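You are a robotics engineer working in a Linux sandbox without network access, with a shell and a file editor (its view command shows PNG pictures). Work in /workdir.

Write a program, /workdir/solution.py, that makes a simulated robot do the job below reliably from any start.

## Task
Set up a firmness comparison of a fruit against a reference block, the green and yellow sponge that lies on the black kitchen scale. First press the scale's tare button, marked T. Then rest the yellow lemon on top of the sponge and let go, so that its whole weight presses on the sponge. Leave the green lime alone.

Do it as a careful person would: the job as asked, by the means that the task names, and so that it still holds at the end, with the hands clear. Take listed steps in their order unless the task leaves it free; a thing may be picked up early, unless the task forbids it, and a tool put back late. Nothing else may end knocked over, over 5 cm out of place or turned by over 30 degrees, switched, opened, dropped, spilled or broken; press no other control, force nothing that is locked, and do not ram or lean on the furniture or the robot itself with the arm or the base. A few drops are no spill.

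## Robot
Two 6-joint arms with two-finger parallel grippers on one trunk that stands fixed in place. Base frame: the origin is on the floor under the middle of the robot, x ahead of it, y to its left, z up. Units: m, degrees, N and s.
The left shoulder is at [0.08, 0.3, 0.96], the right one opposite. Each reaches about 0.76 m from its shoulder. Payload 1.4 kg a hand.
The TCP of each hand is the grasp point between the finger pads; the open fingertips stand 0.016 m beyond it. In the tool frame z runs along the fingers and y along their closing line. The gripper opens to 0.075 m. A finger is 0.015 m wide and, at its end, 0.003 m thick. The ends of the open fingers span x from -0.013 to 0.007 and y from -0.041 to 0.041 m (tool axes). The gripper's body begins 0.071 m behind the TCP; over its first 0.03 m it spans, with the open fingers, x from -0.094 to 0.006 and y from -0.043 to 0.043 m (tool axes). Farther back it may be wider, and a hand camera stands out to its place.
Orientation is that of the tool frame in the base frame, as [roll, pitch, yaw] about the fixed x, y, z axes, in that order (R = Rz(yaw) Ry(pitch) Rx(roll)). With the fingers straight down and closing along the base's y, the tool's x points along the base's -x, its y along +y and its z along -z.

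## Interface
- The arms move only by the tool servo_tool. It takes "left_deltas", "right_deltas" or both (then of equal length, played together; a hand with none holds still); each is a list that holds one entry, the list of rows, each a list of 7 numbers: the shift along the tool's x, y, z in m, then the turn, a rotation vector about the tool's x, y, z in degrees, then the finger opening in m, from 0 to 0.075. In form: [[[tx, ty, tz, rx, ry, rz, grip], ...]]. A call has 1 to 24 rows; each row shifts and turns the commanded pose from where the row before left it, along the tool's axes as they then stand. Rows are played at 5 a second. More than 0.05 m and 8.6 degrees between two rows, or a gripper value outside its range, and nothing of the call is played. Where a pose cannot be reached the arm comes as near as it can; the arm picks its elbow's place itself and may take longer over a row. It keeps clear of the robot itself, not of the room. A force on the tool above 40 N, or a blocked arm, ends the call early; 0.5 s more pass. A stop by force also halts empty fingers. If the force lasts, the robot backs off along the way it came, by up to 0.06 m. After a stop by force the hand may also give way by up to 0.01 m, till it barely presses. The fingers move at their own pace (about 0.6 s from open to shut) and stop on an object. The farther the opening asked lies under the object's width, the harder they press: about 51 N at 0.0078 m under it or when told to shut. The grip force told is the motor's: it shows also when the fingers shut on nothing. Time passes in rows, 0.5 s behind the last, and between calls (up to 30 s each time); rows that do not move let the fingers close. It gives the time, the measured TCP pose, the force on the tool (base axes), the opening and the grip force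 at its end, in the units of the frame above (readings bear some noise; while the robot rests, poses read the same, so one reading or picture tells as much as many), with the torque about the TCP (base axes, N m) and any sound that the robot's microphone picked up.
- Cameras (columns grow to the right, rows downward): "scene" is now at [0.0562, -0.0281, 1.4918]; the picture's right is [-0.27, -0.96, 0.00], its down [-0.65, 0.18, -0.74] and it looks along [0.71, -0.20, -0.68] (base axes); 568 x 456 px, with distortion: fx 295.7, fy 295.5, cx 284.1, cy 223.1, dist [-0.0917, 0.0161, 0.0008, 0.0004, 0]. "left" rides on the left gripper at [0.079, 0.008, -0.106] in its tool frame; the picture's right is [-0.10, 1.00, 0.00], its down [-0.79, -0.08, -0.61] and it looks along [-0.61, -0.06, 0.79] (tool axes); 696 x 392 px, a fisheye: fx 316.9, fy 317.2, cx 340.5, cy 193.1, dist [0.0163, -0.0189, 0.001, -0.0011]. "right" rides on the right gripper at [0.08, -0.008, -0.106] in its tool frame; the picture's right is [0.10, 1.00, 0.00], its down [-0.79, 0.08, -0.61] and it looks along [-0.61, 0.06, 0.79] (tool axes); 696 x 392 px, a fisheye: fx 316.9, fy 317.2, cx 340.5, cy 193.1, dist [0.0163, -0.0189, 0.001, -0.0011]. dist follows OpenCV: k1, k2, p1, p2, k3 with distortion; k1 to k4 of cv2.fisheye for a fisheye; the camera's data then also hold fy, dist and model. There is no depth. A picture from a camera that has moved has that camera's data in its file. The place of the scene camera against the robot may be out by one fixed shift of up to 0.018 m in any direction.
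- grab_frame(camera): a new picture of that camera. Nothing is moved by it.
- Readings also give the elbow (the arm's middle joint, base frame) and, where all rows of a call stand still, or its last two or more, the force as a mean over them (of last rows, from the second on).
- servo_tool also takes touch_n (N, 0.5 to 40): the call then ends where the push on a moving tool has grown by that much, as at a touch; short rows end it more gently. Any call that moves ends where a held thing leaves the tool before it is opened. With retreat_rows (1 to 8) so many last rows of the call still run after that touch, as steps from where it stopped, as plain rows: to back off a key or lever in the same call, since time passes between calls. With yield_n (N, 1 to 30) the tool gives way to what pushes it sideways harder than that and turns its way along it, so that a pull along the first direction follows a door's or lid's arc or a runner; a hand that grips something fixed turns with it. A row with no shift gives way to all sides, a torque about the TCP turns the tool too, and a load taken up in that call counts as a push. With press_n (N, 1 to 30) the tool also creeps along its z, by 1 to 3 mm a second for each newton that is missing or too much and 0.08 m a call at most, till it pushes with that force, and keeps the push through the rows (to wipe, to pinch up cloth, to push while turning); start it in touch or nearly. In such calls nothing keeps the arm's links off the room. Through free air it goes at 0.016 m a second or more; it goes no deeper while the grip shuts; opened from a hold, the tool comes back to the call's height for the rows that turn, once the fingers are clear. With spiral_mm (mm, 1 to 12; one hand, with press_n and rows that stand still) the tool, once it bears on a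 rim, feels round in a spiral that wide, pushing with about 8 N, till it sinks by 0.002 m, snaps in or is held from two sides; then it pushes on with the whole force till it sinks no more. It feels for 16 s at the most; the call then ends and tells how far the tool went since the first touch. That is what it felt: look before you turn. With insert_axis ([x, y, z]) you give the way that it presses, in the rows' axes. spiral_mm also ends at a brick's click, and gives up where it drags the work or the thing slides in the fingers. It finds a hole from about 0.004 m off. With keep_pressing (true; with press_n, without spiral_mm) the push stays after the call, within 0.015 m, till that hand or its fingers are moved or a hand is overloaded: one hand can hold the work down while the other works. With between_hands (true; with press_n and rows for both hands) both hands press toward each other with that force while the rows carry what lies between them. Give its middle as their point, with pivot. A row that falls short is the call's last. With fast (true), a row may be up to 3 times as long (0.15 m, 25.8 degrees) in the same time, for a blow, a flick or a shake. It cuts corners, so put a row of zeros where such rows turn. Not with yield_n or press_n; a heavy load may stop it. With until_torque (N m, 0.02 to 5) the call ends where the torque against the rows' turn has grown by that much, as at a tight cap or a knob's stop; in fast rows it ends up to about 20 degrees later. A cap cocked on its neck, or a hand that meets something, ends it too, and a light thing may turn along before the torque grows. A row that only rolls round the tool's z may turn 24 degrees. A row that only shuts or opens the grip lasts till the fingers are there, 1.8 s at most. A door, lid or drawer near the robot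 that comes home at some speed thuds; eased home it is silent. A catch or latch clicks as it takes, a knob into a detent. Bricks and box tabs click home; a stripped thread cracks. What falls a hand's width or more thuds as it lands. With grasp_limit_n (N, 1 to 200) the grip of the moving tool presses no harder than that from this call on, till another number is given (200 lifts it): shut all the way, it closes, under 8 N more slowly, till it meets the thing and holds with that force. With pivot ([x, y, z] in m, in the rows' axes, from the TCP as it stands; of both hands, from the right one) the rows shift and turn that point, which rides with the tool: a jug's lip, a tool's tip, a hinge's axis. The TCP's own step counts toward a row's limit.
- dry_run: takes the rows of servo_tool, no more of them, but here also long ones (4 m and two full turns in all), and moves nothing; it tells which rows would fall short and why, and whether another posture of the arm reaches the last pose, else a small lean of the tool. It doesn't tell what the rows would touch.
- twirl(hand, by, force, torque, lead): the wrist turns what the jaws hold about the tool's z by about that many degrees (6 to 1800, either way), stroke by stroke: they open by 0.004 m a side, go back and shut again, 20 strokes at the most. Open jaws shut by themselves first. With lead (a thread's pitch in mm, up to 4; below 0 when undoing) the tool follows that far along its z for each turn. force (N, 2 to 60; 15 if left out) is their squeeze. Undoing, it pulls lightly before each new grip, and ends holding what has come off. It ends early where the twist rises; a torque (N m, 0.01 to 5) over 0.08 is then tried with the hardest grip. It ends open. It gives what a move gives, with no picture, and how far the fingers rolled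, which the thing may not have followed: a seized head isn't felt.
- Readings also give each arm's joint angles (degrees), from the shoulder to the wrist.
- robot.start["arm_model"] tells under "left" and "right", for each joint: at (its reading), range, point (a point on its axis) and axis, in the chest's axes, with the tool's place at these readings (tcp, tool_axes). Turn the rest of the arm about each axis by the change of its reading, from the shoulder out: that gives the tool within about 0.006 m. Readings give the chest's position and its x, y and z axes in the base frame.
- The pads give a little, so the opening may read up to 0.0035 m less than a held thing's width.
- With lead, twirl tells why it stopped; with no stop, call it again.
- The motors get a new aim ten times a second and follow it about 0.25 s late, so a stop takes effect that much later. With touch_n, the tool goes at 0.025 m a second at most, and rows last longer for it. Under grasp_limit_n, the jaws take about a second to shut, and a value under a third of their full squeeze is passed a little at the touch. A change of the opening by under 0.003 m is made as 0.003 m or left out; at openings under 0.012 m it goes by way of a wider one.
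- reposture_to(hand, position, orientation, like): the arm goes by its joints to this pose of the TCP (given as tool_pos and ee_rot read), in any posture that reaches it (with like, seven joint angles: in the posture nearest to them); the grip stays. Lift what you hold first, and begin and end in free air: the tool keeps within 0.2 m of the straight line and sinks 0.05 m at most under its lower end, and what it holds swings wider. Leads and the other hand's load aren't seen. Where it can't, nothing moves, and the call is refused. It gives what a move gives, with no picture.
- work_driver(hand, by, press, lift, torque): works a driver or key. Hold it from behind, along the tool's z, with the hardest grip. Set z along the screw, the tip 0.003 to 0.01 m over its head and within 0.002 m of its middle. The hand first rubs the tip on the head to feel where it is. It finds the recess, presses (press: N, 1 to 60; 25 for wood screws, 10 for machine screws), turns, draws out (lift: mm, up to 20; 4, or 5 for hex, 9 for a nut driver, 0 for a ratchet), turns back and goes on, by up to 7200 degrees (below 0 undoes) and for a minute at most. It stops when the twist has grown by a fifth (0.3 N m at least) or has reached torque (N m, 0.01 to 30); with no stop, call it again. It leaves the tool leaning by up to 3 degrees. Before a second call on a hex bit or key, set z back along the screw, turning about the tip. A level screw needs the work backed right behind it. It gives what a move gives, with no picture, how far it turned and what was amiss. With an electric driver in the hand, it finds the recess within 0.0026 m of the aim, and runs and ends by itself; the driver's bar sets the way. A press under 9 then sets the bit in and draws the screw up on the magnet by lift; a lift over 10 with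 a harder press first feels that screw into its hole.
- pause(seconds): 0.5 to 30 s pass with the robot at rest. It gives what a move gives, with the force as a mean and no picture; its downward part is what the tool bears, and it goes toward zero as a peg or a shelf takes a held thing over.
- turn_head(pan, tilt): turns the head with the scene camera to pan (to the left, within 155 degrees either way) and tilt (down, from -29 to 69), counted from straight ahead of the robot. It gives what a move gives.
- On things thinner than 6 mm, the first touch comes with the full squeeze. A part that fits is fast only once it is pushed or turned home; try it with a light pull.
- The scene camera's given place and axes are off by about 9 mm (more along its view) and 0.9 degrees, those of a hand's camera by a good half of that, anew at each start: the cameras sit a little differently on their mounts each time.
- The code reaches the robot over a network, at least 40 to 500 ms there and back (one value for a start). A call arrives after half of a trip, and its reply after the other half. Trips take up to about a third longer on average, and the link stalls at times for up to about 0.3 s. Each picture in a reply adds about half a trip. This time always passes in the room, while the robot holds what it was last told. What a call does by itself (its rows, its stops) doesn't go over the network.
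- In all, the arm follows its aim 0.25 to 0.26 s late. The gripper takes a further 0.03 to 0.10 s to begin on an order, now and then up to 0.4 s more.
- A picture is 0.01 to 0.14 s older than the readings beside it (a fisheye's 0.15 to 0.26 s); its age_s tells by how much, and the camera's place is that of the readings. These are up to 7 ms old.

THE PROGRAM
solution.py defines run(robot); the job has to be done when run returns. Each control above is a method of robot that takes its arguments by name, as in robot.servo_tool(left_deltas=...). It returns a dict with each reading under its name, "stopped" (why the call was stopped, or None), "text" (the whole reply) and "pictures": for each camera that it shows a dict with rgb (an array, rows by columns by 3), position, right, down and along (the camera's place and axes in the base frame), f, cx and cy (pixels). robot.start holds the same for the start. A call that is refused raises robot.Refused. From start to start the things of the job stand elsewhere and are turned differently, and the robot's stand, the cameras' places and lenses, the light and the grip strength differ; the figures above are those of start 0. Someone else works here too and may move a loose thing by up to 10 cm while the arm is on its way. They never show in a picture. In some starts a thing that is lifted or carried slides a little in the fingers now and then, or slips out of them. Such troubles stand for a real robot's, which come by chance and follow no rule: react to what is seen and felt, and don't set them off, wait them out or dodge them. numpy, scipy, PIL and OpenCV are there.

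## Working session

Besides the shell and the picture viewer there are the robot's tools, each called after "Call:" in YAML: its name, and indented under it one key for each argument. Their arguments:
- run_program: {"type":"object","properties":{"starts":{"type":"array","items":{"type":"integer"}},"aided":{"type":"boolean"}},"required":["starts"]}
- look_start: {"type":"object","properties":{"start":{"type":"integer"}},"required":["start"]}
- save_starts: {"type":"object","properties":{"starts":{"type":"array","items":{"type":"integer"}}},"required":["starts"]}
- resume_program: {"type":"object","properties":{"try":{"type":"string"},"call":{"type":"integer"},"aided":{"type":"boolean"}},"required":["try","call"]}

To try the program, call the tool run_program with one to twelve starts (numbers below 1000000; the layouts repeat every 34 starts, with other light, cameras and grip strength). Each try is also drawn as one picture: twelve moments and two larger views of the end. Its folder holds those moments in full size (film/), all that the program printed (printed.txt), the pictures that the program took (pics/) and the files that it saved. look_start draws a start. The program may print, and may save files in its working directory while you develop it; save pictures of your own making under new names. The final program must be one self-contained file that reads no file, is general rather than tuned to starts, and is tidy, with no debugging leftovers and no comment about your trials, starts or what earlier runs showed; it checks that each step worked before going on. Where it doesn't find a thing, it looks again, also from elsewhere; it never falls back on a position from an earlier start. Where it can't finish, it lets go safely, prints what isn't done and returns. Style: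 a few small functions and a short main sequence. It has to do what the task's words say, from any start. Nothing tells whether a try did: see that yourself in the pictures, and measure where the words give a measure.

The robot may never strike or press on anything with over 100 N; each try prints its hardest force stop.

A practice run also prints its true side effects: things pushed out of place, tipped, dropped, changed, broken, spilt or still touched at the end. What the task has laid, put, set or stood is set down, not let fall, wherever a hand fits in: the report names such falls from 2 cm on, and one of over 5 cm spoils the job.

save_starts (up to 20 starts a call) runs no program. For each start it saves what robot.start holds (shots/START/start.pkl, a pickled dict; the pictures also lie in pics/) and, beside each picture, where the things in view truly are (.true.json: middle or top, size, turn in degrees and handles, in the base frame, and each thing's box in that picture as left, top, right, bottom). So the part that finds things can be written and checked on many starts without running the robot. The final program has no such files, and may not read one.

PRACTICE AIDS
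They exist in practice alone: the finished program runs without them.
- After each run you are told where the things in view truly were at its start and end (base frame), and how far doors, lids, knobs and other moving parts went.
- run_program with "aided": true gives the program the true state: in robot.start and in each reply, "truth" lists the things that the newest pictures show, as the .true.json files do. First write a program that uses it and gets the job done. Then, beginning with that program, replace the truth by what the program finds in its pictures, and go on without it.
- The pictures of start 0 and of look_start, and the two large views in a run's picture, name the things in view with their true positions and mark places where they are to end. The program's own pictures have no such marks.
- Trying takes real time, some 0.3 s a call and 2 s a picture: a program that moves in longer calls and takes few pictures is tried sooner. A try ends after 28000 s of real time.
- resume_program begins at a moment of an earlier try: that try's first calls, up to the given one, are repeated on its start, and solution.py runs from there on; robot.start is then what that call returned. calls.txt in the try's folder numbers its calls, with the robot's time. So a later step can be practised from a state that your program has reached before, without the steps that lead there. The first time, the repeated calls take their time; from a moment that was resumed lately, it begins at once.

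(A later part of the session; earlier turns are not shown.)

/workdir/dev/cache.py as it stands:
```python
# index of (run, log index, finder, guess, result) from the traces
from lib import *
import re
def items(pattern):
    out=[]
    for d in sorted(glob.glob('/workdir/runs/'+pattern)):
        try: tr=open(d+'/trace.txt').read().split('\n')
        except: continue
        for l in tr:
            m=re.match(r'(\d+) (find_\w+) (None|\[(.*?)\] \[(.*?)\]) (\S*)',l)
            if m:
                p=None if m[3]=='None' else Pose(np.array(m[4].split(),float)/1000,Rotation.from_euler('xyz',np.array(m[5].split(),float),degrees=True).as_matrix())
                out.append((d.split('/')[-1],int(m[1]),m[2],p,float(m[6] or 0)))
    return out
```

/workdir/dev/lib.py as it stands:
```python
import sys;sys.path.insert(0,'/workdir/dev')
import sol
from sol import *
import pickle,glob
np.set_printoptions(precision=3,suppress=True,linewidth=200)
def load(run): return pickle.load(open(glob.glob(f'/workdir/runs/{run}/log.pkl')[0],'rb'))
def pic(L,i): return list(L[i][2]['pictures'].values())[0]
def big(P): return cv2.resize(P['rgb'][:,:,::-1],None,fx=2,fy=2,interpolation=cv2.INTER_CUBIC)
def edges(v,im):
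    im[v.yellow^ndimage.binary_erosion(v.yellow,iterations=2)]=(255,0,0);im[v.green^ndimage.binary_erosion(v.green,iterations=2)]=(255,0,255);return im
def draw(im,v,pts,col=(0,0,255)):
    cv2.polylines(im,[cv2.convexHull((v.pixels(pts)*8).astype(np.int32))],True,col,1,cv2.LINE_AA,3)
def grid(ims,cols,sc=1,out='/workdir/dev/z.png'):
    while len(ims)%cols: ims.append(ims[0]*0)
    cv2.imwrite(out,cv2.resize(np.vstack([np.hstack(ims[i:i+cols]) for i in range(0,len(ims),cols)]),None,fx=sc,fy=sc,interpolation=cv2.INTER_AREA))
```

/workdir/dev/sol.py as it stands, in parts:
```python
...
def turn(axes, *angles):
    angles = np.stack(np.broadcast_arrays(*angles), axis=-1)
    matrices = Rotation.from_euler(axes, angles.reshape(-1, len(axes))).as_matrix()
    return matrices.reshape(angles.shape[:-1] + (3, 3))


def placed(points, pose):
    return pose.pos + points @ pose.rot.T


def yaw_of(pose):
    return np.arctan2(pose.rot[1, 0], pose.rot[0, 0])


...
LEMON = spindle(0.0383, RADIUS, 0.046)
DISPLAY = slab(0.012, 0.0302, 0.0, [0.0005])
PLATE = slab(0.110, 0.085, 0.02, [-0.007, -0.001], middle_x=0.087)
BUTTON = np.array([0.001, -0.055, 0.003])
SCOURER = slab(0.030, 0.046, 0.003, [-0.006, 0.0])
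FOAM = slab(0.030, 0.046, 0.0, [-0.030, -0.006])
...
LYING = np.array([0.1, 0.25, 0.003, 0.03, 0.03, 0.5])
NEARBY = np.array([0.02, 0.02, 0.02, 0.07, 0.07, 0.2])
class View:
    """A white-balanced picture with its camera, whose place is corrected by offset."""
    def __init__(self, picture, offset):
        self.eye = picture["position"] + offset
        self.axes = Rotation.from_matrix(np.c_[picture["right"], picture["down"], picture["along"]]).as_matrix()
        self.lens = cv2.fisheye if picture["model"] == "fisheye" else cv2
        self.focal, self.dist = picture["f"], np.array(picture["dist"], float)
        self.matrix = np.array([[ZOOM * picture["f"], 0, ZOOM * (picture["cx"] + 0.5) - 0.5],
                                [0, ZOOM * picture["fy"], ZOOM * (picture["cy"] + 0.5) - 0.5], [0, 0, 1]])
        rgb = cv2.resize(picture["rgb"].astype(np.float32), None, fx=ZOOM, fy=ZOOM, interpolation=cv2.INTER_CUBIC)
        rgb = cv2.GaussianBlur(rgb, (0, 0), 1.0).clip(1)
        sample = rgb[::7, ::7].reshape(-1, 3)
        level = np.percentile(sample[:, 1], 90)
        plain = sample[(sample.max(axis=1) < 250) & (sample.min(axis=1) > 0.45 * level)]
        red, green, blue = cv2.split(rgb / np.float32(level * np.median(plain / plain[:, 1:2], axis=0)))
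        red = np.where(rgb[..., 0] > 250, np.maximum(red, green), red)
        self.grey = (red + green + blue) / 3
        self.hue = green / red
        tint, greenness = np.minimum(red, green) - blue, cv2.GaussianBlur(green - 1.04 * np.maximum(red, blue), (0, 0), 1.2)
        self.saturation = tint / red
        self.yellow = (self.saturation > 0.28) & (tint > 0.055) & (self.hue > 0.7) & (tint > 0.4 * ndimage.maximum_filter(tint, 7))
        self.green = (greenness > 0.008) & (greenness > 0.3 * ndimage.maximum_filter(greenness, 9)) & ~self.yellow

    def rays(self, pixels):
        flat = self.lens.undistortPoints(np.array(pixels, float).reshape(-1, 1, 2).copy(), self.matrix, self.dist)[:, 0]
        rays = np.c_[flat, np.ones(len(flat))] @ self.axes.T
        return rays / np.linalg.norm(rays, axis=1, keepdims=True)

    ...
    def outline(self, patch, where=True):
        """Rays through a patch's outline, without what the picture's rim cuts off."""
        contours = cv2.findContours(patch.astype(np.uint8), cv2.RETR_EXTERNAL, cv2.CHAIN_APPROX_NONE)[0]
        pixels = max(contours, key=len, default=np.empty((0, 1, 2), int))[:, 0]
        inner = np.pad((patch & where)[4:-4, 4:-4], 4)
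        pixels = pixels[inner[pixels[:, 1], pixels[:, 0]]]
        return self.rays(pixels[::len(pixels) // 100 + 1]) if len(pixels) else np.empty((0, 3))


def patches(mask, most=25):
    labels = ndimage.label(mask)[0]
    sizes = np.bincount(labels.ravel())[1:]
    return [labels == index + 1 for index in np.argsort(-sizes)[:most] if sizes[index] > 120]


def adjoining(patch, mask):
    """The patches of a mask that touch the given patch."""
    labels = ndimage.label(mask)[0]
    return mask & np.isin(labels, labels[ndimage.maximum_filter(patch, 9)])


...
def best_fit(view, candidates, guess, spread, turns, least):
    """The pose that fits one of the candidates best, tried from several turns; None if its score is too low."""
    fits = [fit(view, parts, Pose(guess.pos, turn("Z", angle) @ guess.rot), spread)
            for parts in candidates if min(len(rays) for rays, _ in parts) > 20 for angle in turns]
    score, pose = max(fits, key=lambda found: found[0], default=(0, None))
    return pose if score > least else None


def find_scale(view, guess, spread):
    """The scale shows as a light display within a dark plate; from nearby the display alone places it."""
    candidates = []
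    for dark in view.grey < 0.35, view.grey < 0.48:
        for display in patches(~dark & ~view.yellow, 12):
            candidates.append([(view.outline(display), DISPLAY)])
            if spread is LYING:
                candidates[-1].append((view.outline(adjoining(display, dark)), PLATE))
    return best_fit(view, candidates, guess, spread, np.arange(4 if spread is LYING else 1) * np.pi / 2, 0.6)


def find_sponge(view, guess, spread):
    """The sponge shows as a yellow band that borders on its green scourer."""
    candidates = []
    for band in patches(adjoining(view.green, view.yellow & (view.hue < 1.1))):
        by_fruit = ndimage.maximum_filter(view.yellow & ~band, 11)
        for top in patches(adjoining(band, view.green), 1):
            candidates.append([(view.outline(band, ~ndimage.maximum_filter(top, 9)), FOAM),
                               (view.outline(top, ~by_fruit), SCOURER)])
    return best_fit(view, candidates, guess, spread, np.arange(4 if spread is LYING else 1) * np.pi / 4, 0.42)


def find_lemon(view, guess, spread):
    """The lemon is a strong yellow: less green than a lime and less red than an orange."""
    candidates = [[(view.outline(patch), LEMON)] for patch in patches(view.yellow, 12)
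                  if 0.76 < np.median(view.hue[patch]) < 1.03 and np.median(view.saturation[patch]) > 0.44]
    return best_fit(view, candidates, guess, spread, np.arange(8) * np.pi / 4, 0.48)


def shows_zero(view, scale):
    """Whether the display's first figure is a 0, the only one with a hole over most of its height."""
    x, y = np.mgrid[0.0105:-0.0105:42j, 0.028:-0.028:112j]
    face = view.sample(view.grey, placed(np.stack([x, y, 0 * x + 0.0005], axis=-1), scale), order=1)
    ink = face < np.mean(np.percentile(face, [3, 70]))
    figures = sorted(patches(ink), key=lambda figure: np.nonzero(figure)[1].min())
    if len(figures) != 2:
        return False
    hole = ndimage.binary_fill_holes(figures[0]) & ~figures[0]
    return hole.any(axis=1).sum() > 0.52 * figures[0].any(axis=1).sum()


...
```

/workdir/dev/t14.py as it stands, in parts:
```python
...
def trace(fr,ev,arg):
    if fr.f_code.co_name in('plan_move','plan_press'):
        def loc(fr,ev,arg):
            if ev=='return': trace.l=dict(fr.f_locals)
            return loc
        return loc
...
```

```bash
cd /workdir && python - <<'E'
s=open('dev/sol.py').read()
def rep(a,b,n=1):
    global s
    assert s.count(a)==n,(a,s.count(a))
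    s=s.replace(a,b)
a=s.index("        self.hue = green / red");b=s.index("    def rays(")
s=s[:a]+'''        self.hue = green / red
        self.tint = tint = np.minimum(red, green) - blue
        greenness = cv2.GaussianBlur(green - 1.04 * np.maximum(red, blue), (0, 0), 1.2)
        self.yellow = (tint > 0.28 * red) & (tint > 0.055) & (self.hue > 0.7) & (tint > 0.4 * grown(tint, 3))
        self.vivid = grown(ndimage.minimum_filter(self.yellow & (tint > 0.51 * red), 7), 9)
        self.green = (greenness > 0.008) & (greenness > 0.3 * grown(greenness, 4)) & ~self.yellow

'''+s[b:]
rep('''def patches(mask, most=25):''','''def grown(image, by):
    return ndimage.maximum_filter(image, 2 * by + 1)


def patches(mask, most=25):''')
rep("labels[ndimage.maximum_filter(patch, 9)]","labels[grown(patch, 4)]")
rep('''        """Rays through a patch's outline, without what the picture's rim cuts off."""
        contours = cv2.findContours(patch.astype(np.uint8), cv2.RETR_EXTERNAL, cv2.CHAIN_APPROX_NONE)[0]
        pixels = max(contours, key=len, default=np.empty((0, 1, 2), int))[:, 0]
        inner = np.pad((patch & where)[4:-4, 4:-4], 4)
        pixels = pixels[inner[pixels[:, 1], pixels[:, 0]]]
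        return self.rays(pixels[::len(pixels) // 100 + 1]) if len(pixels) else np.empty((0, 3))
''','''        """Rays through a patch's outline, without what the picture's rim cuts off."""
        contours = cv2.findContours(patch.astype(np.uint8), cv2.RETR_EXTERNAL, cv2.CHAIN_APPROX_NONE)[0]
        pixels = max(contours, key=len, default=np.empty((0, 1, 2), int))[:, 0]
        inner = np.pad((patch & where)[4:-4, 4:-4], 4)
        pixels = pixels[inner[pixels[:, 1], pixels[:, 0]]]
        return self.rays(pixels[::len(pixels) // 100 + 1]) if len(pixels) else np.empty((0, 3))
''')
rep('''def adjoining(patch, mask):''','''def hull(patch):
    corners = cv2.convexHull(cv2.findNonZero(patch.astype(np.uint8)))
    return cv2.fillConvexPoly(np.zeros(patch.shape, np.uint8), corners, 1) > 0


def adjoining(patch, mask):''')
a=s.index("def find_sponge(");b=s.index("def shows_zero(")
s=s[:a]+'''def find_sponge(view, guess, spread):
    """The sponge shows as a pale yellow band, brighter than its mirror image, that borders on its green scourer."""
    candidates = []
    for pale in patches(adjoining(view.green, view.yellow & ~view.vivid & (view.hue < 1.1)), 6):
        band = pale & (view.tint > 0.5 * np.percentile(view.tint[pale], 90))
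        clear = ~grown(view.yellow & ~pale, 6)
        for top in patches(adjoining(band, view.green & (view.hue > 1.1)), 1):
            candidates.append([(view.outline(hull(top), clear), SCOURER), (view.outline(band, clear & ~grown(top, 4)), FOAM)])
    return best_fit(view, candidates, guess, spread, np.arange(4 if spread is LYING else 1) * np.pi / 4, 0.42)


def find_lemon(view, guess, spread):
    """The lemon is a vivid yellow: less green than a lime and less red than an orange."""
    candidates = [[(view.outline(patch, view.vivid), LEMON)] for patch in patches(view.yellow, 12)
                  if 0.76 < np.median(view.hue[patch]) < 1.03]
    return best_fit(view, candidates, guess, spread, np.arange(8) * np.pi / 4, 0.48)


'''+s[b:]
open('dev/sol.py','w').write(s)
E
cd dev && cat > t29.py <<'E'
from cache import *
scores=[]
_fit=sol.fit
def f(*a):
    r=_fit(*a);scores.append(r[0]);return r
sol.fit=f
def tr(r,n): 
    t=[t for t in r.get('truth',[]) if t['name']==n]
    return np.array(t[0]['centre']) if t else None
I=sum((items(p) for p in (sys.argv[1:] or ['011*','006*'])),[]);ims=[]
for run in sorted({i[0] for i in I}):
    L=load(run);J=[i for i in I if i[0]==run];n=0
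    ls={}
    for l in open(f'/workdir/runs/{run}/trace.txt'):
        m=re.match(r'(\d+) lens_shift \[(.*)\]',l)
        if m: ls[L[int(m[1])][1]['camera']]=np.array(m[2].split(),float)/1000
    sp=None
    for k,(r,i,fn,p,sc) in enumerate(J):
        cam=L[i][1]['camera']
        if fn!='find_sponge': continue
        if cam=='scene': head=p or head; continue
        n+=1
        if n>5: break
        R=L[i][2];rot=Rotation.from_euler('xyz',L[i-1][2][cam+'_ee_rot'],degrees=True).as_matrix()
        v=View(pic(L,i),rot@ls[cam]);scores.clear()
        s=find_sponge(v,head,NEARBY);s1=max(scores+[0]);scores.clear()
        le=find_lemon(v,J[k-1][3],NEARBY);s2=max(scores+[0])
        sp=tr(R,'sponge') if tr(R,'sponge') is not None else tr(L[0][2],'sponge')
        t=tr(R,'lemon')-sp-[0,0,.015]
        e=None if not(s and le) else ((le.pos-s.pos)@(turn('Z',-yaw_of(s)*0)@s.rot)*np.r_[np.sign(s.rot[0,0]),np.sign(s.rot[0,0]),1]-t)*1000
        print(run,i,'lean %.0f'%np.degrees(np.arcsin(-rot[2,0])),'sp %.2f le %.2f'%(s1,s2),'true',(t*1000).round(),'err',e if e is None else e.round(1),s and Rotation.from_matrix(s.rot).as_euler('xyz',degrees=True).round(),s and ((s.pos-head.pos)*1000).round())
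        im=big(pic(L,i))
        if s: draw(im,v,placed(SCOURER,s));draw(im,v,placed(FOAM,s))
        if le: draw(im,v,placed(LEMON,le),(255,0,0))
        if n in(1,2): ims.append(cv2.putText(im[:560,400:1000].copy(),f'{run[4:]} {i}',(5,25),0,.8,(0,0,255),2))
grid(ims,6,.55)
E
python t29.py
```

```text
006_start33 47 lean 40 sp 0.75 le 0.72 true [-25.  -3.  50.] err [ 0.7 -0.9 -1.6] [-1. -2.  2.] [-0.  3.  5.]
006_start33 51 lean 41 sp 0.67 le 0.67 true [-1.  2. 48.] err [-0.7 -0.5 -0.8] [-0. -3.  2.] [2. 2. 3.]
006_start33 53 lean 41 sp 0.70 le 0.70 true [ 0.  2. 34.] err [-0.8 -0.2 -0.2] [-0. -3.  2.] [1. 2. 2.]
006_start9 85 lean 44 sp 0.83 le 0.70 true [-23.   2.  56.] err [ 1.4 -0.6 -0.9] [ 0. -1.  0.] [-1.  1. -1.]
006_start9 89 lean 44 sp 0.83 le 0.72 true [-2.  2. 37.] err [-2.1 -0.4 -0. ] [ 0. -1. -0.] [ 0.  1. -1.]
006_start9 93 lean 44 sp 0.82 le 0.77 true [ 0.  2. 32.] err [-2.2 -0.3 -0.3] [ 0. -2. -0.] [ 0.  0. -1.]
011_start17 49 lean 48 sp 0.91 le 0.82 true [-68.  -3.  65.] err [-1.4  2.  -0.1] [ 2.  6. -3.] [  2.   1. -22.]
011_start17 52 lean 48 sp 0.83 le 0.72 true [-24.   1.  37.] err [-3.9  2.   0.4] [ 1.  5. -3.] [  6.   2. -19.]
011_start2 53 lean 56 sp 0.92 le 0.85 true [-74.   6.  59.] err [-2.3 -1.1 -0.4] [ -0.   1. 177.] [-2.  2.  7.]
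011_start2 56 lean 56 sp 0.85 le 0.85 true [-24.   3.  46.] err [-1.2 -0.4  0.7] [  0.   3. 177.] [-2.  4.  5.]
011_start22 52 lean 56 sp 0.92 le 0.86 true [-71. -51.  60.] err [-2.3 -0.   0.1] [ -2.   1. 177.] [ 6. 13. 11.]
011_start22 54 lean 56 sp 0.91 le 0.77 true [-58. -39.  52.] err [-1.2 -2.   0. ] [ -2.   1. 178.] [ 5. 12.  9.]
011_start22 81 lean 56 sp 0.90 le 0.75 true [-70. -52.  53.] err [-2.7 -4.2 -1.8] [ -2.   0. 178.] [ 5. 12.  8.]
011_start22 108 lean 56 sp 0.93 le 0.74 true [-71. -53.  53.] err [-2.  -3.7 -1.3] [ -2.   1. 178.] [ 5. 13.  9.]
011_start22 131 lean 56 sp 0.89 le 0.76 true [-71. -52.  52.] err [-6.  -0.5 -1.5] [ -2.   0. 178.] [ 6. 13.  9.]
011_start24 51 lean 48 sp 0.81 le 0.79 true [-62.  18.  61.] err [-3.4 -1.1 -0.3] [-2.  2.  1.] [ 7.  1. -1.]
011_start24 54 lean 48 sp 0.78 le 0.78 true [-20.   9.  44.] err [-1.9 -1.6  0.5] [-2. -0.  2.] [ 7.  2. -1.]
011_start25 48 lean 56 sp 0.87 le 0.63 true [-56. -25.  47.] err [-8.2  1.1 -1.1] [ -5.   3. 179.] [-2. -7. 28.]
011_start25 51 lean 56 sp 0.89 le 0.64 true [-24. -10.  52.] err [ 2.   0.8 -0.4] [ -5.   5. 178.] [-3. -9. 25.]
011_start26 45 lean 60 sp 0.86 le 0.80 true [-80. -45.  58.] err [-3.9 -3.8 -0. ] [ 3.  1. -2.] [2. 0. 7.]
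011_start26 47 lean 59 sp 0.78 le 0.81 true [-67. -24.  45.] err [-4.1 -5.7 -0.7] [ 3.  3. -2.] [2. 1. 6.]
011_start27 79 lean 51 sp 0.80 le 0.67 true [-69.  32.  58.] err [-6.7 -2.  -2.2] [-1. -1. -0.] [ 11. -13.  13.]
011_start27 83 lean 52 sp 0.82 le 0.70 true [-18.  11.  44.] err [-3.8 -3.5 -0.9] [-1. -3. -1.] [  8. -15.  11.]
011_start3 77 lean 55 sp 0.73 le 0.85 true [-84.   8.  58.] err [-15.1  -9.7 -11.4] [ 0.  9. -6.] [11.  1. -4.]
011_start3 80 lean 56 sp 0.78 le 0.84 true [-65.   3.  44.] err [-11.4  -4.4  -7.4] [ 2.  8. -4.] [10.  2. -3.]
011_start3 109 lean 55 sp 0.73 le 0.83 true [-77.  21.  61.] err [-13.4  -0.7  -7.7] [ 3.  6. -1.] [10.  1. -3.]
011_start3 112 lean 55 sp 0.80 le 0.83 true [-60.  13.  46.] err [-10.5  -2.1  -5.9] [ 3.  6. -2.] [ 9. -1. -3.]
011_start3 141 lean 55 sp 0.77 le 0.84 true [-73.  21.  62.] err [-10.3  -2.2  -4.1] [ 2.  4. -2.] [ 8.  0. -1.]
011_start7 45 lean 59 sp 0.89 le 0.73 true [-65. -56.  55.] err [-2.4 -6.5 -1. ] [ 1. -3. -3.] [ 7. -0. 21.]
011_start7 72 lean 59 sp 0.88 le 0.78 true [-66. -59.  57.] err [-1.1 -6.6 -0.9] [ 1. -3. -4.] [ 7. -0. 21.]
011_start7 101 lean 59 sp 0.82 le 0.75 true [-75. -64.  49.] err [-5.6 -8.7 -3.7] [ 0. -2. -4.] [ 7. -0. 20.]
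011_start7 128 lean 59 sp 0.90 le 0.77 true [-70. -61.  57.] err [-1.7 -6.  -2.2] [ 1. -3. -3.] [ 6. -0. 21.]
011_start7 158 lean 59 sp 0.92 le 0.75 true [-67. -61.  57.] err [ 0.1 -6.2 -0.5] [ 1. -3. -3.] [ 6. -1. 21.]
```

View /workdir/dev/z.png

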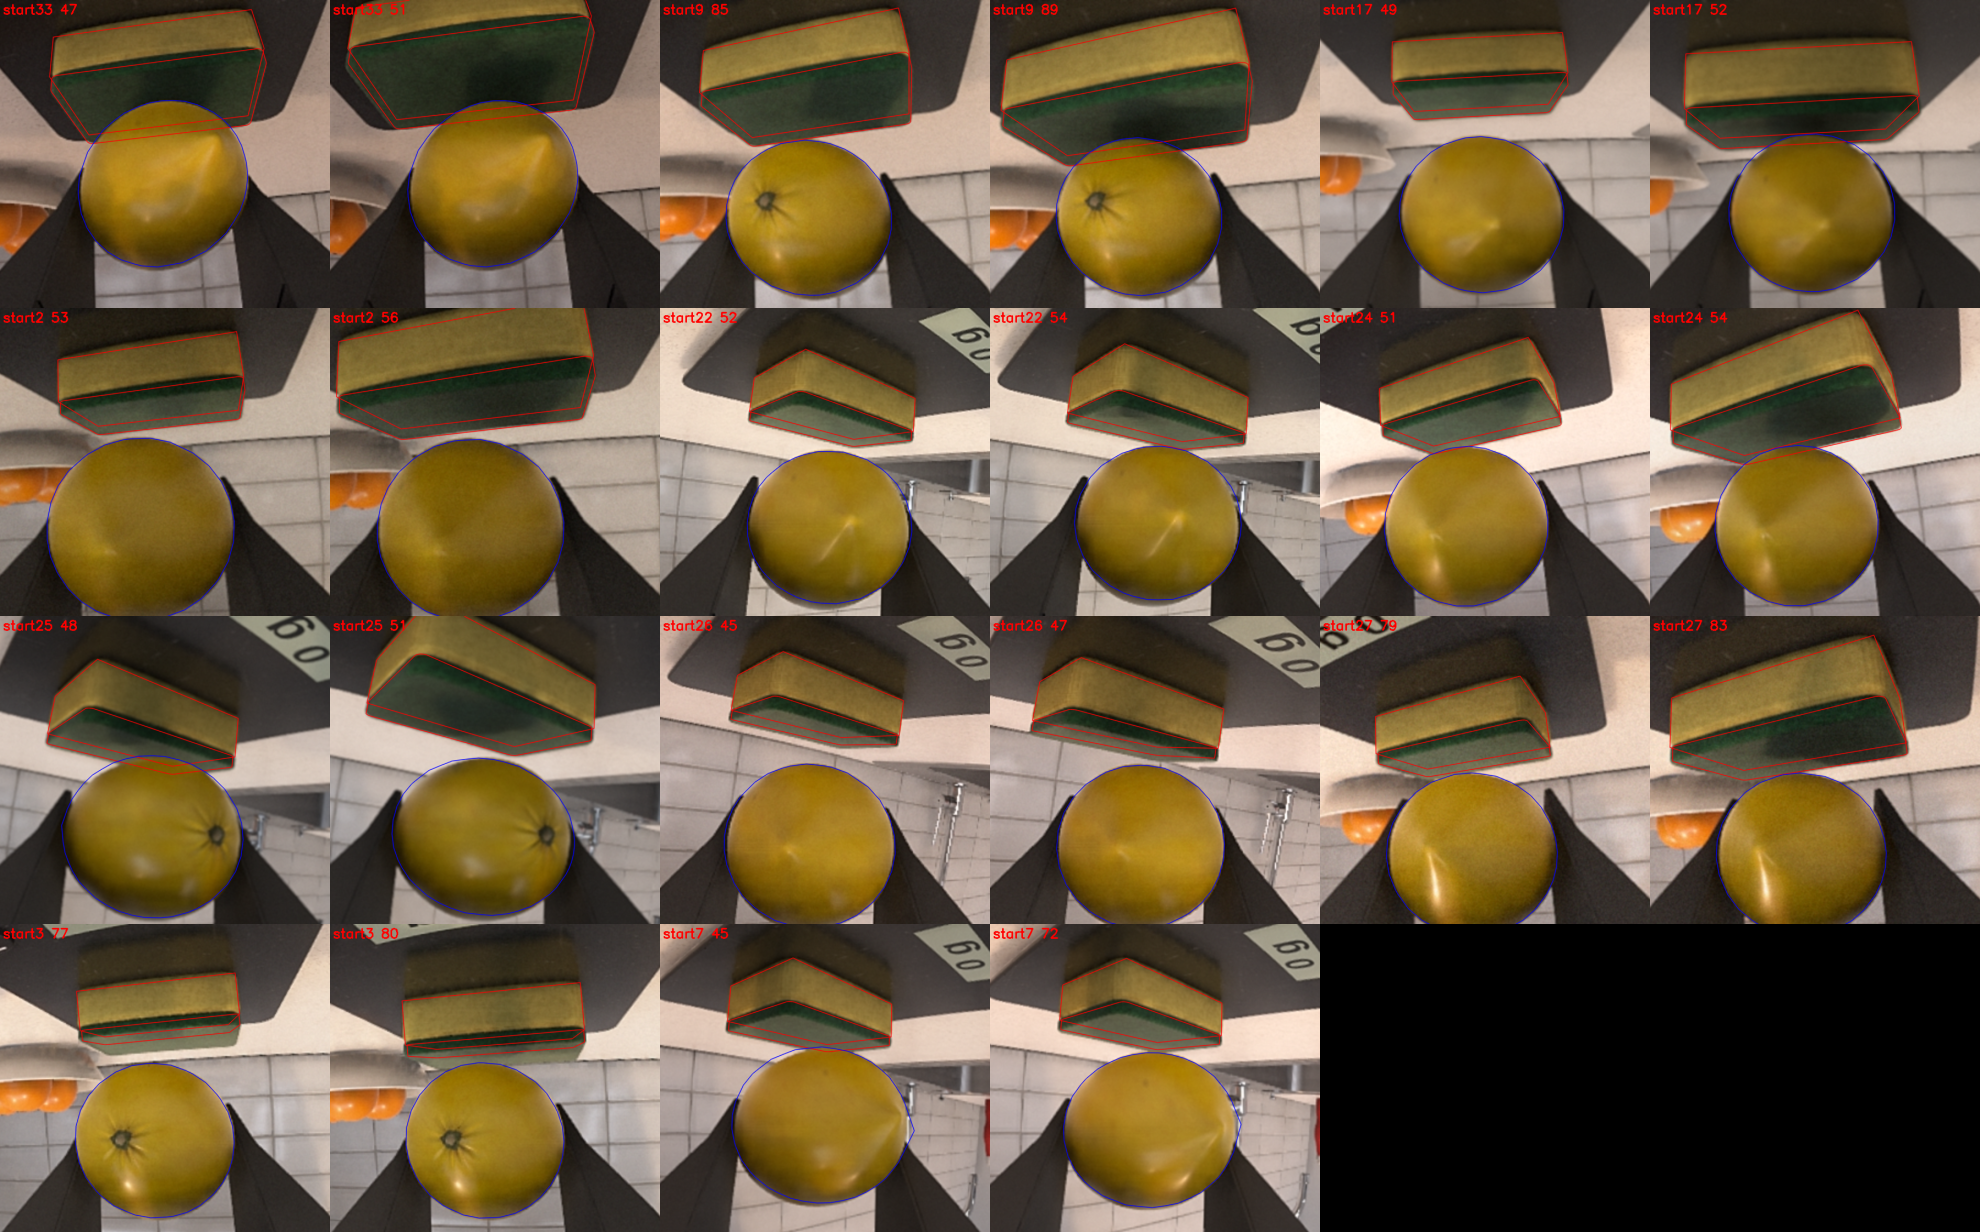

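```bash
cd /workdir && python - <<'E'
s=open('dev/sol.py').read()
def rep(a,b,n=1):
    global s
    assert s.count(a)==n,(a,s.count(a))
    s=s.replace(a,b)
rep("view.green & (view.hue > 1.1)), 1)","view.green), 1)")
a=s.index("def find_scale(");b=s.index("def find_sponge(")
s=s[:a]+'''def find_scale(view, guess, spread):
    """The scale shows as a light display within a dark plate; from nearby the display alone places it."""
    candidates = []
    for dark in view.grey < 0.35, view.grey < 0.47, view.grey < 0.58:
        for display in patches(~dark & (view.tint < 0.22 * view.grey), 12):
            if np.median(view.hue[display]) > 1.02:
                candidates.append([(view.outline(hull(display)), DISPLAY)])
                if spread is LYING:
                    candidates[-1].append((view.outline(adjoining(display, dark)), PLATE))
    if spread is LYING:
        return best_fit(view, candidates, guess, spread, np.arange(4) * np.pi / 2, 0.6)
    return best_fit(view, candidates, guess, spread, [0], 0.85)


'''+s[b:]
open('dev/sol.py','w').write(s)
E
cd dev && python t29.py | grep -E "start(3|26) "; cat > t30.py <<'E'
from cache import *
import time
scores=[]
_fit=sol.fit
def f(*a):
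    r=_fit(*a);scores.append(r[0]);return r
sol.fit=f
I=sum((items(p) for p in (sys.argv[1:] or ['011*','006*'])),[]);ims=[]
for run in sorted({i[0] for i in I}):
    L=load(run);J=[i for i in I if i[0]==run and i[2]=='find_scale'];n=0
    ls={}
    for l in open(f'/workdir/runs/{run}/trace.txt'):
        m=re.match(r'(\d+) lens_shift \[(.*)\]',l)
        if m: ls[L[int(m[1])][1]['camera']]=np.array(m[2].split(),float)/1000
    print(run)
    for k,(r,i,fn,p,sc) in enumerate(J):
        cam=L[i][1]['camera']
        if cam=='scene': head=p or head; continue
        if cam not in ls: continue
        rot=Rotation.from_euler('xyz',L[i-1][2][cam+'_ee_rot'],degrees=True).as_matrix()
        v=View(pic(L,i),rot@ls[cam]);scores.clear()
        s=find_scale(v,head,NEARBY)
        if s:
            m=cv2.fillConvexPoly(np.zeros(v.grey.shape,np.uint8),cv2.convexHull(v.pixels(placed(DISPLAY,s)).astype(np.int32)),1)>0
            ring=grown(m,12)&~grown(m,5)
            st=np.r_[np.percentile(v.grey[m],60),np.median(v.grey[ring]),np.median(v.hue[m]),np.percentile((v.tint/v.grey)[m],[50,95])].round(2)
        print('  ',i,'lean %.0f'%np.degrees(np.arcsin(-rot[2,0])),np.sort(scores)[::-1][:3].round(2),len(scores),s and ((placed(BUTTON,s)-placed(BUTTON,head))*1000).round(),s and Rotation.from_matrix(s.rot).as_euler('xyz',degrees=True).round(),'old %.2f'%sc,s and st,s and shows_zero(v,s))
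E
python t30.py
```

```text
011_start26 45 lean 60 sp 0.95 le 0.80 true [-80. -45.  58.] err [-1.3 -2.6  1.7] [ 4. -0. -2.] [ 1. -0.  8.]
011_start26 47 lean 59 sp 0.93 le 0.81 true [-67. -24.  45.] err [-1.2 -3.5  1.2] [ 4.  0. -1.] [ 1. -0.  7.]
011_start3 77 lean 55 sp 0.91 le 0.85 true [-84.   8.  58.] err [-3.5 -5.3 -1.2] [ 2. -0. -4.] [8. 2. 1.]
011_start3 80 lean 56 sp 0.78 le 0.84 true [-65.   3.  44.] err [-6.1 -7.9 -2.6] [ 1.  2. -7.] [ 9.  2. -1.]
011_start3 109 lean 55 sp 0.88 le 0.83 true [-77.  21.  61.] err [-4.4 -2.5 -1. ] [ 2. -1. -2.] [8. 1. 1.]
011_start3 112 lean 55 sp 0.82 le 0.83 true [-60.  13.  46.] err [-3.4 -3.  -1.9] [ 2. -0. -3.] [ 6. -1.  1.]
011_start3 141 lean 55 sp 0.90 le 0.84 true [-73.  21.  62.] err [-3.5 -4.   0.1] [ 2. -1. -3.] [6. 1. 1.]
006_start33
   11 lean 26 [0.98 0.98 0.98] 25 [14.  1.  2.] [-1. -0.  1.] old 0.98 [0.7  0.19 1.07 0.06 0.22] False
   15 lean 26 [0.98 0.98 0.98] 21 [ 8. -1.  4.] [-1. -3.  1.] old 0.98 [ 0.65  0.2   1.09 -0.    0.13] False
   18 lean 26 [0.98 0.98 0.89] 17 [ 8. -1.  4.] [-1. -3.  1.] old 0.98 [ 0.6   0.19  1.09 -0.01  0.06] False
   23 lean 25 [0.98 0.98 0.97] 23 [10. -1.  4.] [-1. -1.  1.] old 0.98 [0.64 0.17 1.09 0.   0.18] True
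006_start9
   10 lean 26 [0.99 0.99 0.98] 11 [ -5. -21.  -2.] [ 1. -1.  0.] old 0.99 [0.71 0.22 1.07 0.06 0.11] False
   14 lean 26 [0.98 0.98 0.98] 14 [ -5. -22.  -1.] [ 1. -1.  0.] old 0.99 [0.66 0.23 1.08 0.01 0.05] False
   18 lean 26 [0.98 0.98 0.95] 10 [ -3. -23.  -2.] [ 1. -1.  1.] old 0.98 [0.63 0.23 1.08 0.   0.03] False
   23 lean 25 [0.99 0.98 0.98] 18 [ -5. -23.  -1.] [ 1. -1. -0.] old 0.99 [0.67 0.22 1.08 0.   0.07] True
011_start0
   13 lean 42 [0.95 0.95 0.94] 9 [17.  1. 15.] [ 1. -2.  3.] old 0.96 [0.68 0.27 1.07 0.04 0.13] False
   17 lean 42 [0.96 0.96 0.74] 13 [21.  7. 12.] [-1. -3. -2.] old 0.99 [0.57 0.19 1.06 0.03 0.08] False
   21 lean 43 [0.97 0.96 0.69] 9 [21.  8. 11.] [-1. -3. -1.] old 0.99 [0.55 0.24 1.06 0.05 0.18] False
   25 lean 41 [0.96 0.96 0.91] 13 [22.  4. 12.] [-1. -2. -1.] old 0.99 [0.59 0.18 1.07 0.03 0.08] True
011_start17
   10 lean 26 [0.99 0.98 0.96] 11 [ -4. -16. -15.] [ 1.  1. -2.] old 0.98 [0.68 0.2  1.06 0.05 0.1 ] False
   14 lean 26 [0.98 0.98 0.95] 10 [  8. -14. -13.] [ 2.  4. -2.] old 0.98 [0.61 0.22 1.07 0.02 0.05] False
   18 lean 27 [0.97 0.97 0.87] 12 [  9. -14. -13.] [ 2.  4. -2.] old 0.97 [0.59 0.22 1.07 0.02 0.06] False
   24 lean 25 [0.98 0.97 0.96] 11 [  1. -17. -10.] [ 1.  2. -2.] old 0.99 [0.65 0.2  1.07 0.02 0.07] True
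011_start2
   13 lean 38 [0.99 0.98 0.98] 6 [2. 1. 3.] [-0. -2. -1.] old 0.99 [0.68 0.19 1.05 0.06 0.12] False
   17 lean 39 [0.97 0.97 0.96] 10 [ 6.  7. -0.] [-0. -1. -2.] old 0.99 [0.64 0.19 1.06 0.05 0.11] False
   21 lean 38 [0.97 0.95 0.74] 9 [3. 7. 2.] [-0. -2. -1.] old 0.98 [0.57 0.19 1.05 0.08 0.16] False
   27 lean 37 [0.98 0.98 0.97] 9 [5. 5. 1.] [-1. -1. -2.] old 0.99 [0.64 0.18 1.06 0.05 0.11] True
011_start22
   13 lean 34 [0.99 0.98 0.98] 12 [-0. 11. -1.] [-0. -0.  0.] old 0.99 [0.69 0.2  1.05 0.07 0.16] False
   16 lean 34 [0.98 0.98 0.97] 19 [ 1. 12. -1.] [-0.  0.  1.] old 0.98 [0.62 0.18 1.06 0.05 0.12] False
   20 lean 34 [0.96 0.96 0.77] 20 [ 2. 11. -0.] [-0.  1.  1.] old 0.97 [0.56 0.21 1.05 0.07 0.15] False
   26 lean 33 [0.98 0.98 0.98] 19 [ 1. 10. -1.] [-0.  1.  0.] old 0.99 [0.63 0.18 1.06 0.06 0.16] True
011_start24
   13 lean 38 [0.98 0.68 0.  ] 6 [-10.  -4.  -6.] [-1.  1.  4.] old 0.98 [0.74 0.24 1.02 0.1  0.16] False
   16 lean 38 [0.98 0.97 0.96] 14 [-9. -5. -4.] [-1.  1.  3.] old 0.99 [0.67 0.24 1.03 0.08 0.13] False
   20 lean 38 [0.18 0.   0.  ] 15 None None old 0.98 None None
   25 lean 37 [0.98 0.97 0.96] 13 [-14.  -7.  -2.] [-2. -0.  3.] old 0.99 [0.68 0.22 1.03 0.09 0.13] True
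011_start25
   13 lean 34 [0.97 0.96 0.96] 12 [-20.  23.  24.] [ 3. -2. -6.] old 0.96 [0.65 0.22 1.05 0.04 0.09] False
   17 lean 35 [0.95 0.95 0.94] 13 [-15.  23.  18.] [ 3. -3. -5.] old 0.98 [0.64 0.2  1.08 0.01 0.06] False
   19 lean 35 [0.93 0.92 0.85] 15 [-15.  21.  15.] [ 4. -3. -4.] old 0.97 [0.61 0.22 1.06 0.03 0.09] False
   24 lean 33 [0.96 0.95 0.94] 15 [-13.  26.  19.] [ 3. -1. -5.] old 0.99 [0.65 0.19 1.07 0.01 0.08] True
011_start26
   13 lean 38 [0.97 0.97 0.96] 11 [ 2.  4. 11.] [ 2. -1. -7.] old 0.96 [0.7  0.25 1.06 0.04 0.12] False
   16 lean 39 [0.96 0.96 0.96] 11 [10.  8.  7.] [ 2.  0. -5.] old 0.97 [0.66 0.24 1.08 0.01 0.06] False
   19 lean 38 [0.94 0.85 0.  ] 10 [6. 7. 7.] [ 3. -1. -5.] old 0.96 [0.62 0.28 1.07 0.01 0.11] False
   23 lean 37 [0.97 0.97 0.97] 13 [ 5.  9. 11.] [ 2. -1. -6.] old 0.99 [0.66 0.22 1.08 0.01 0.07] True
011_start27
   11 lean 42 [0.96 0.93 0.66] 7 [-26.  22.  16.] [ 4. -1. -4.] old 0.94 [0.64 0.3  1.05 0.02 0.08] False
   15 lean 42 [0.98 0.97 0.  ] 6 [-23.  29.  11.] [ 4. -0. -3.] old 0.98 [0.64 0.29 1.06 0.   0.04] False
   18 lean 43 [0.94 0.79 0.59] 7 [-24.  29.   8.] [ 4. -1. -3.] old 0.95 [0.59 0.34 1.05 0.01 0.18] False
   23 lean 41 [0.98 0.98 0.96] 7 [-25.  29.  13.] [ 3. -0. -4.] old 0.98 [0.64 0.28 1.05 0.03 0.1 ] True
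011_start3
   13 lean 42 [0.99 0.98 0.98] 14 [ -3. -12.  -1.] [ 1.  0. -3.] old 0.98 [0.72 0.26 1.04 0.09 0.17] False
   17 lean 43 [0.98 0.98 0.96] 15 [-1. -7.  0.] [ 2.  1. -3.] old 0.98 [0.62 0.25 1.05 0.06 0.17] False
   20 lean 43 [0.87 0.84 0.16] 13 [-1. -8. -0.] [ 2.  1. -1.] old 0.85 [0.6  0.31 1.03 0.16 0.47] False
   24 lean 41 [0.98 0.98 0.98] 15 [ -3. -10.   0.] [ 1.  1. -4.] old 0.99 [0.64 0.21 1.05 0.06 0.11] True
011_start32
   13 lean 42 [0.98 0.97 0.  ] 5 [ -7.   0. -12.] [-0.  1. -1.] old 0.97 [0.71 0.31 1.06 0.02 0.06] False
   17 lean 42 [0.97 0.95 0.73] 7 [ -7.   4. -10.] [ 0.  1. -1.] old 0.96 [0.71 0.38 1.06 0.   0.07] False
   21 lean 42 [0.9 0.  0. ] 4 [-10.   6.  -6.] [-1.  0. -1.] old 0.75 [ 0.7   0.45  1.04 -0.    0.25] False
   31 lean 46 [0.98 0.96] 2 [ -5.  -2. -11.] [-0.  1. -0.] old 0.97 [0.7  0.35 1.05 0.06 0.2 ] False
   35 lean 46 [0.97 0.68] 2 [-11.   4.  -7.] [-0.  1. -1.] old 0.84 [0.68 0.39 1.05 0.02 0.2 ] False
   57 lean 46 [0.98 0.97 0.  ] 3 [ -4.  -3. -12.] [-0.  0. -0.] old 0.97 [0.69 0.34 1.05 0.06 0.2 ] False
   61 lean 46 [0.97 0.93 0.  ] 3 [-8.  2. -8.] [-0.  1. -1.] old 0.96 [0.67 0.37 1.05 0.02 0.21] False
   64 lean 46 [] 0 None None old 0.78 None None
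   74 lean 46 [0.98 0.97 0.  ] 3 [ -7.  -3. -11.] [-1.  1. -1.] old 0.98 [0.7  0.33 1.05 0.05 0.17] False
   77 lean 46 [0.96] 1 [-8.  2. -7.] [-0.  1. -1.] old 0.84 [0.67 0.4  1.05 0.02 0.23] False
   81 lean 47 [0.89 0.   0.  ] 6 [ 22. -34. -13.] [-1.  1.  2.] old 0.95 [ 0.21  0.22  1.01 -0.06 -0.01] False
   92 lean 45 [0.98 0.  ] 2 [ -8.   4. -10.] [-0.  0. -1.] old 0.80 [ 0.75  0.44  1.05 -0.01  0.14] False
   102 lean 46 [0.98 0.97 0.  ] 4 [ -6.  -2. -11.] [-0.  1. -0.] old 0.98 [0.7  0.33 1.05 0.05 0.17] False
   106 lean 46 [0.96] 1 [-9.  1. -7.] [-0.  1. -1.] old 0.87 [0.68 0.39 1.05 0.02 0.22] False
   110 lean 48 [0.87 0.   0.  ] 3 [ 18. -39. -14.] [ 0. -2.  1.] old 0.95 [ 0.22  0.24  1.01 -0.07 -0.01] False
   121 lean 45 [0.97] 1 [-9.  4. -8.] [-0.  0. -1.] old 0.68 [0.72 0.42 1.05 0.01 0.14] False
011_start5
   13 lean 42 [0.98 0.98 0.97] 13 [-8. -2.  0.] [ 1. -1. -0.] old 0.98 [0.71 0.24 1.05 0.08 0.13] False
   17 lean 43 [0.97 0.97 0.97] 12 [-9. -0. -0.] [ 1. -0. -0.] old 0.98 [0.62 0.21 1.05 0.06 0.1 ] False
   20 lean 42 [0.97 0.68 0.3 ] 15 [-11.  -1.   0.] [ 1. -2.  0.] old 0.97 [0.56 0.27 1.06 0.07 0.28] False
   25 lean 41 [0.97 0.97 0.97] 12 [-13.  -3.   2.] [ 0. -2. -1.] old 0.98 [0.61 0.19 1.05 0.07 0.12] True
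011_start7
   11 lean 38 [0.98 0.97 0.93] 19 [-3.  3. 20.] [ 1. -3. -2.] old 0.97 [0.67 0.28 1.07 0.   0.04] False
   14 lean 39 [0.97 0.97 0.96] 15 [-7.  1. 17.] [ 0. -3. -3.] old 0.98 [ 0.68  0.27  1.07 -0.01  0.04] False
   17 lean 39 [0.95 0.95 0.67] 15 [-4.  5. 13.] [ 1. -3. -2.] old 0.97 [ 0.66  0.31  1.07 -0.01  0.03] False
   21 lean 37 [0.97 0.97 0.96] 17 [-3.  5. 16.] [ 1. -2. -2.] old 0.99 [ 0.67  0.26  1.08 -0.    0.05] True
```

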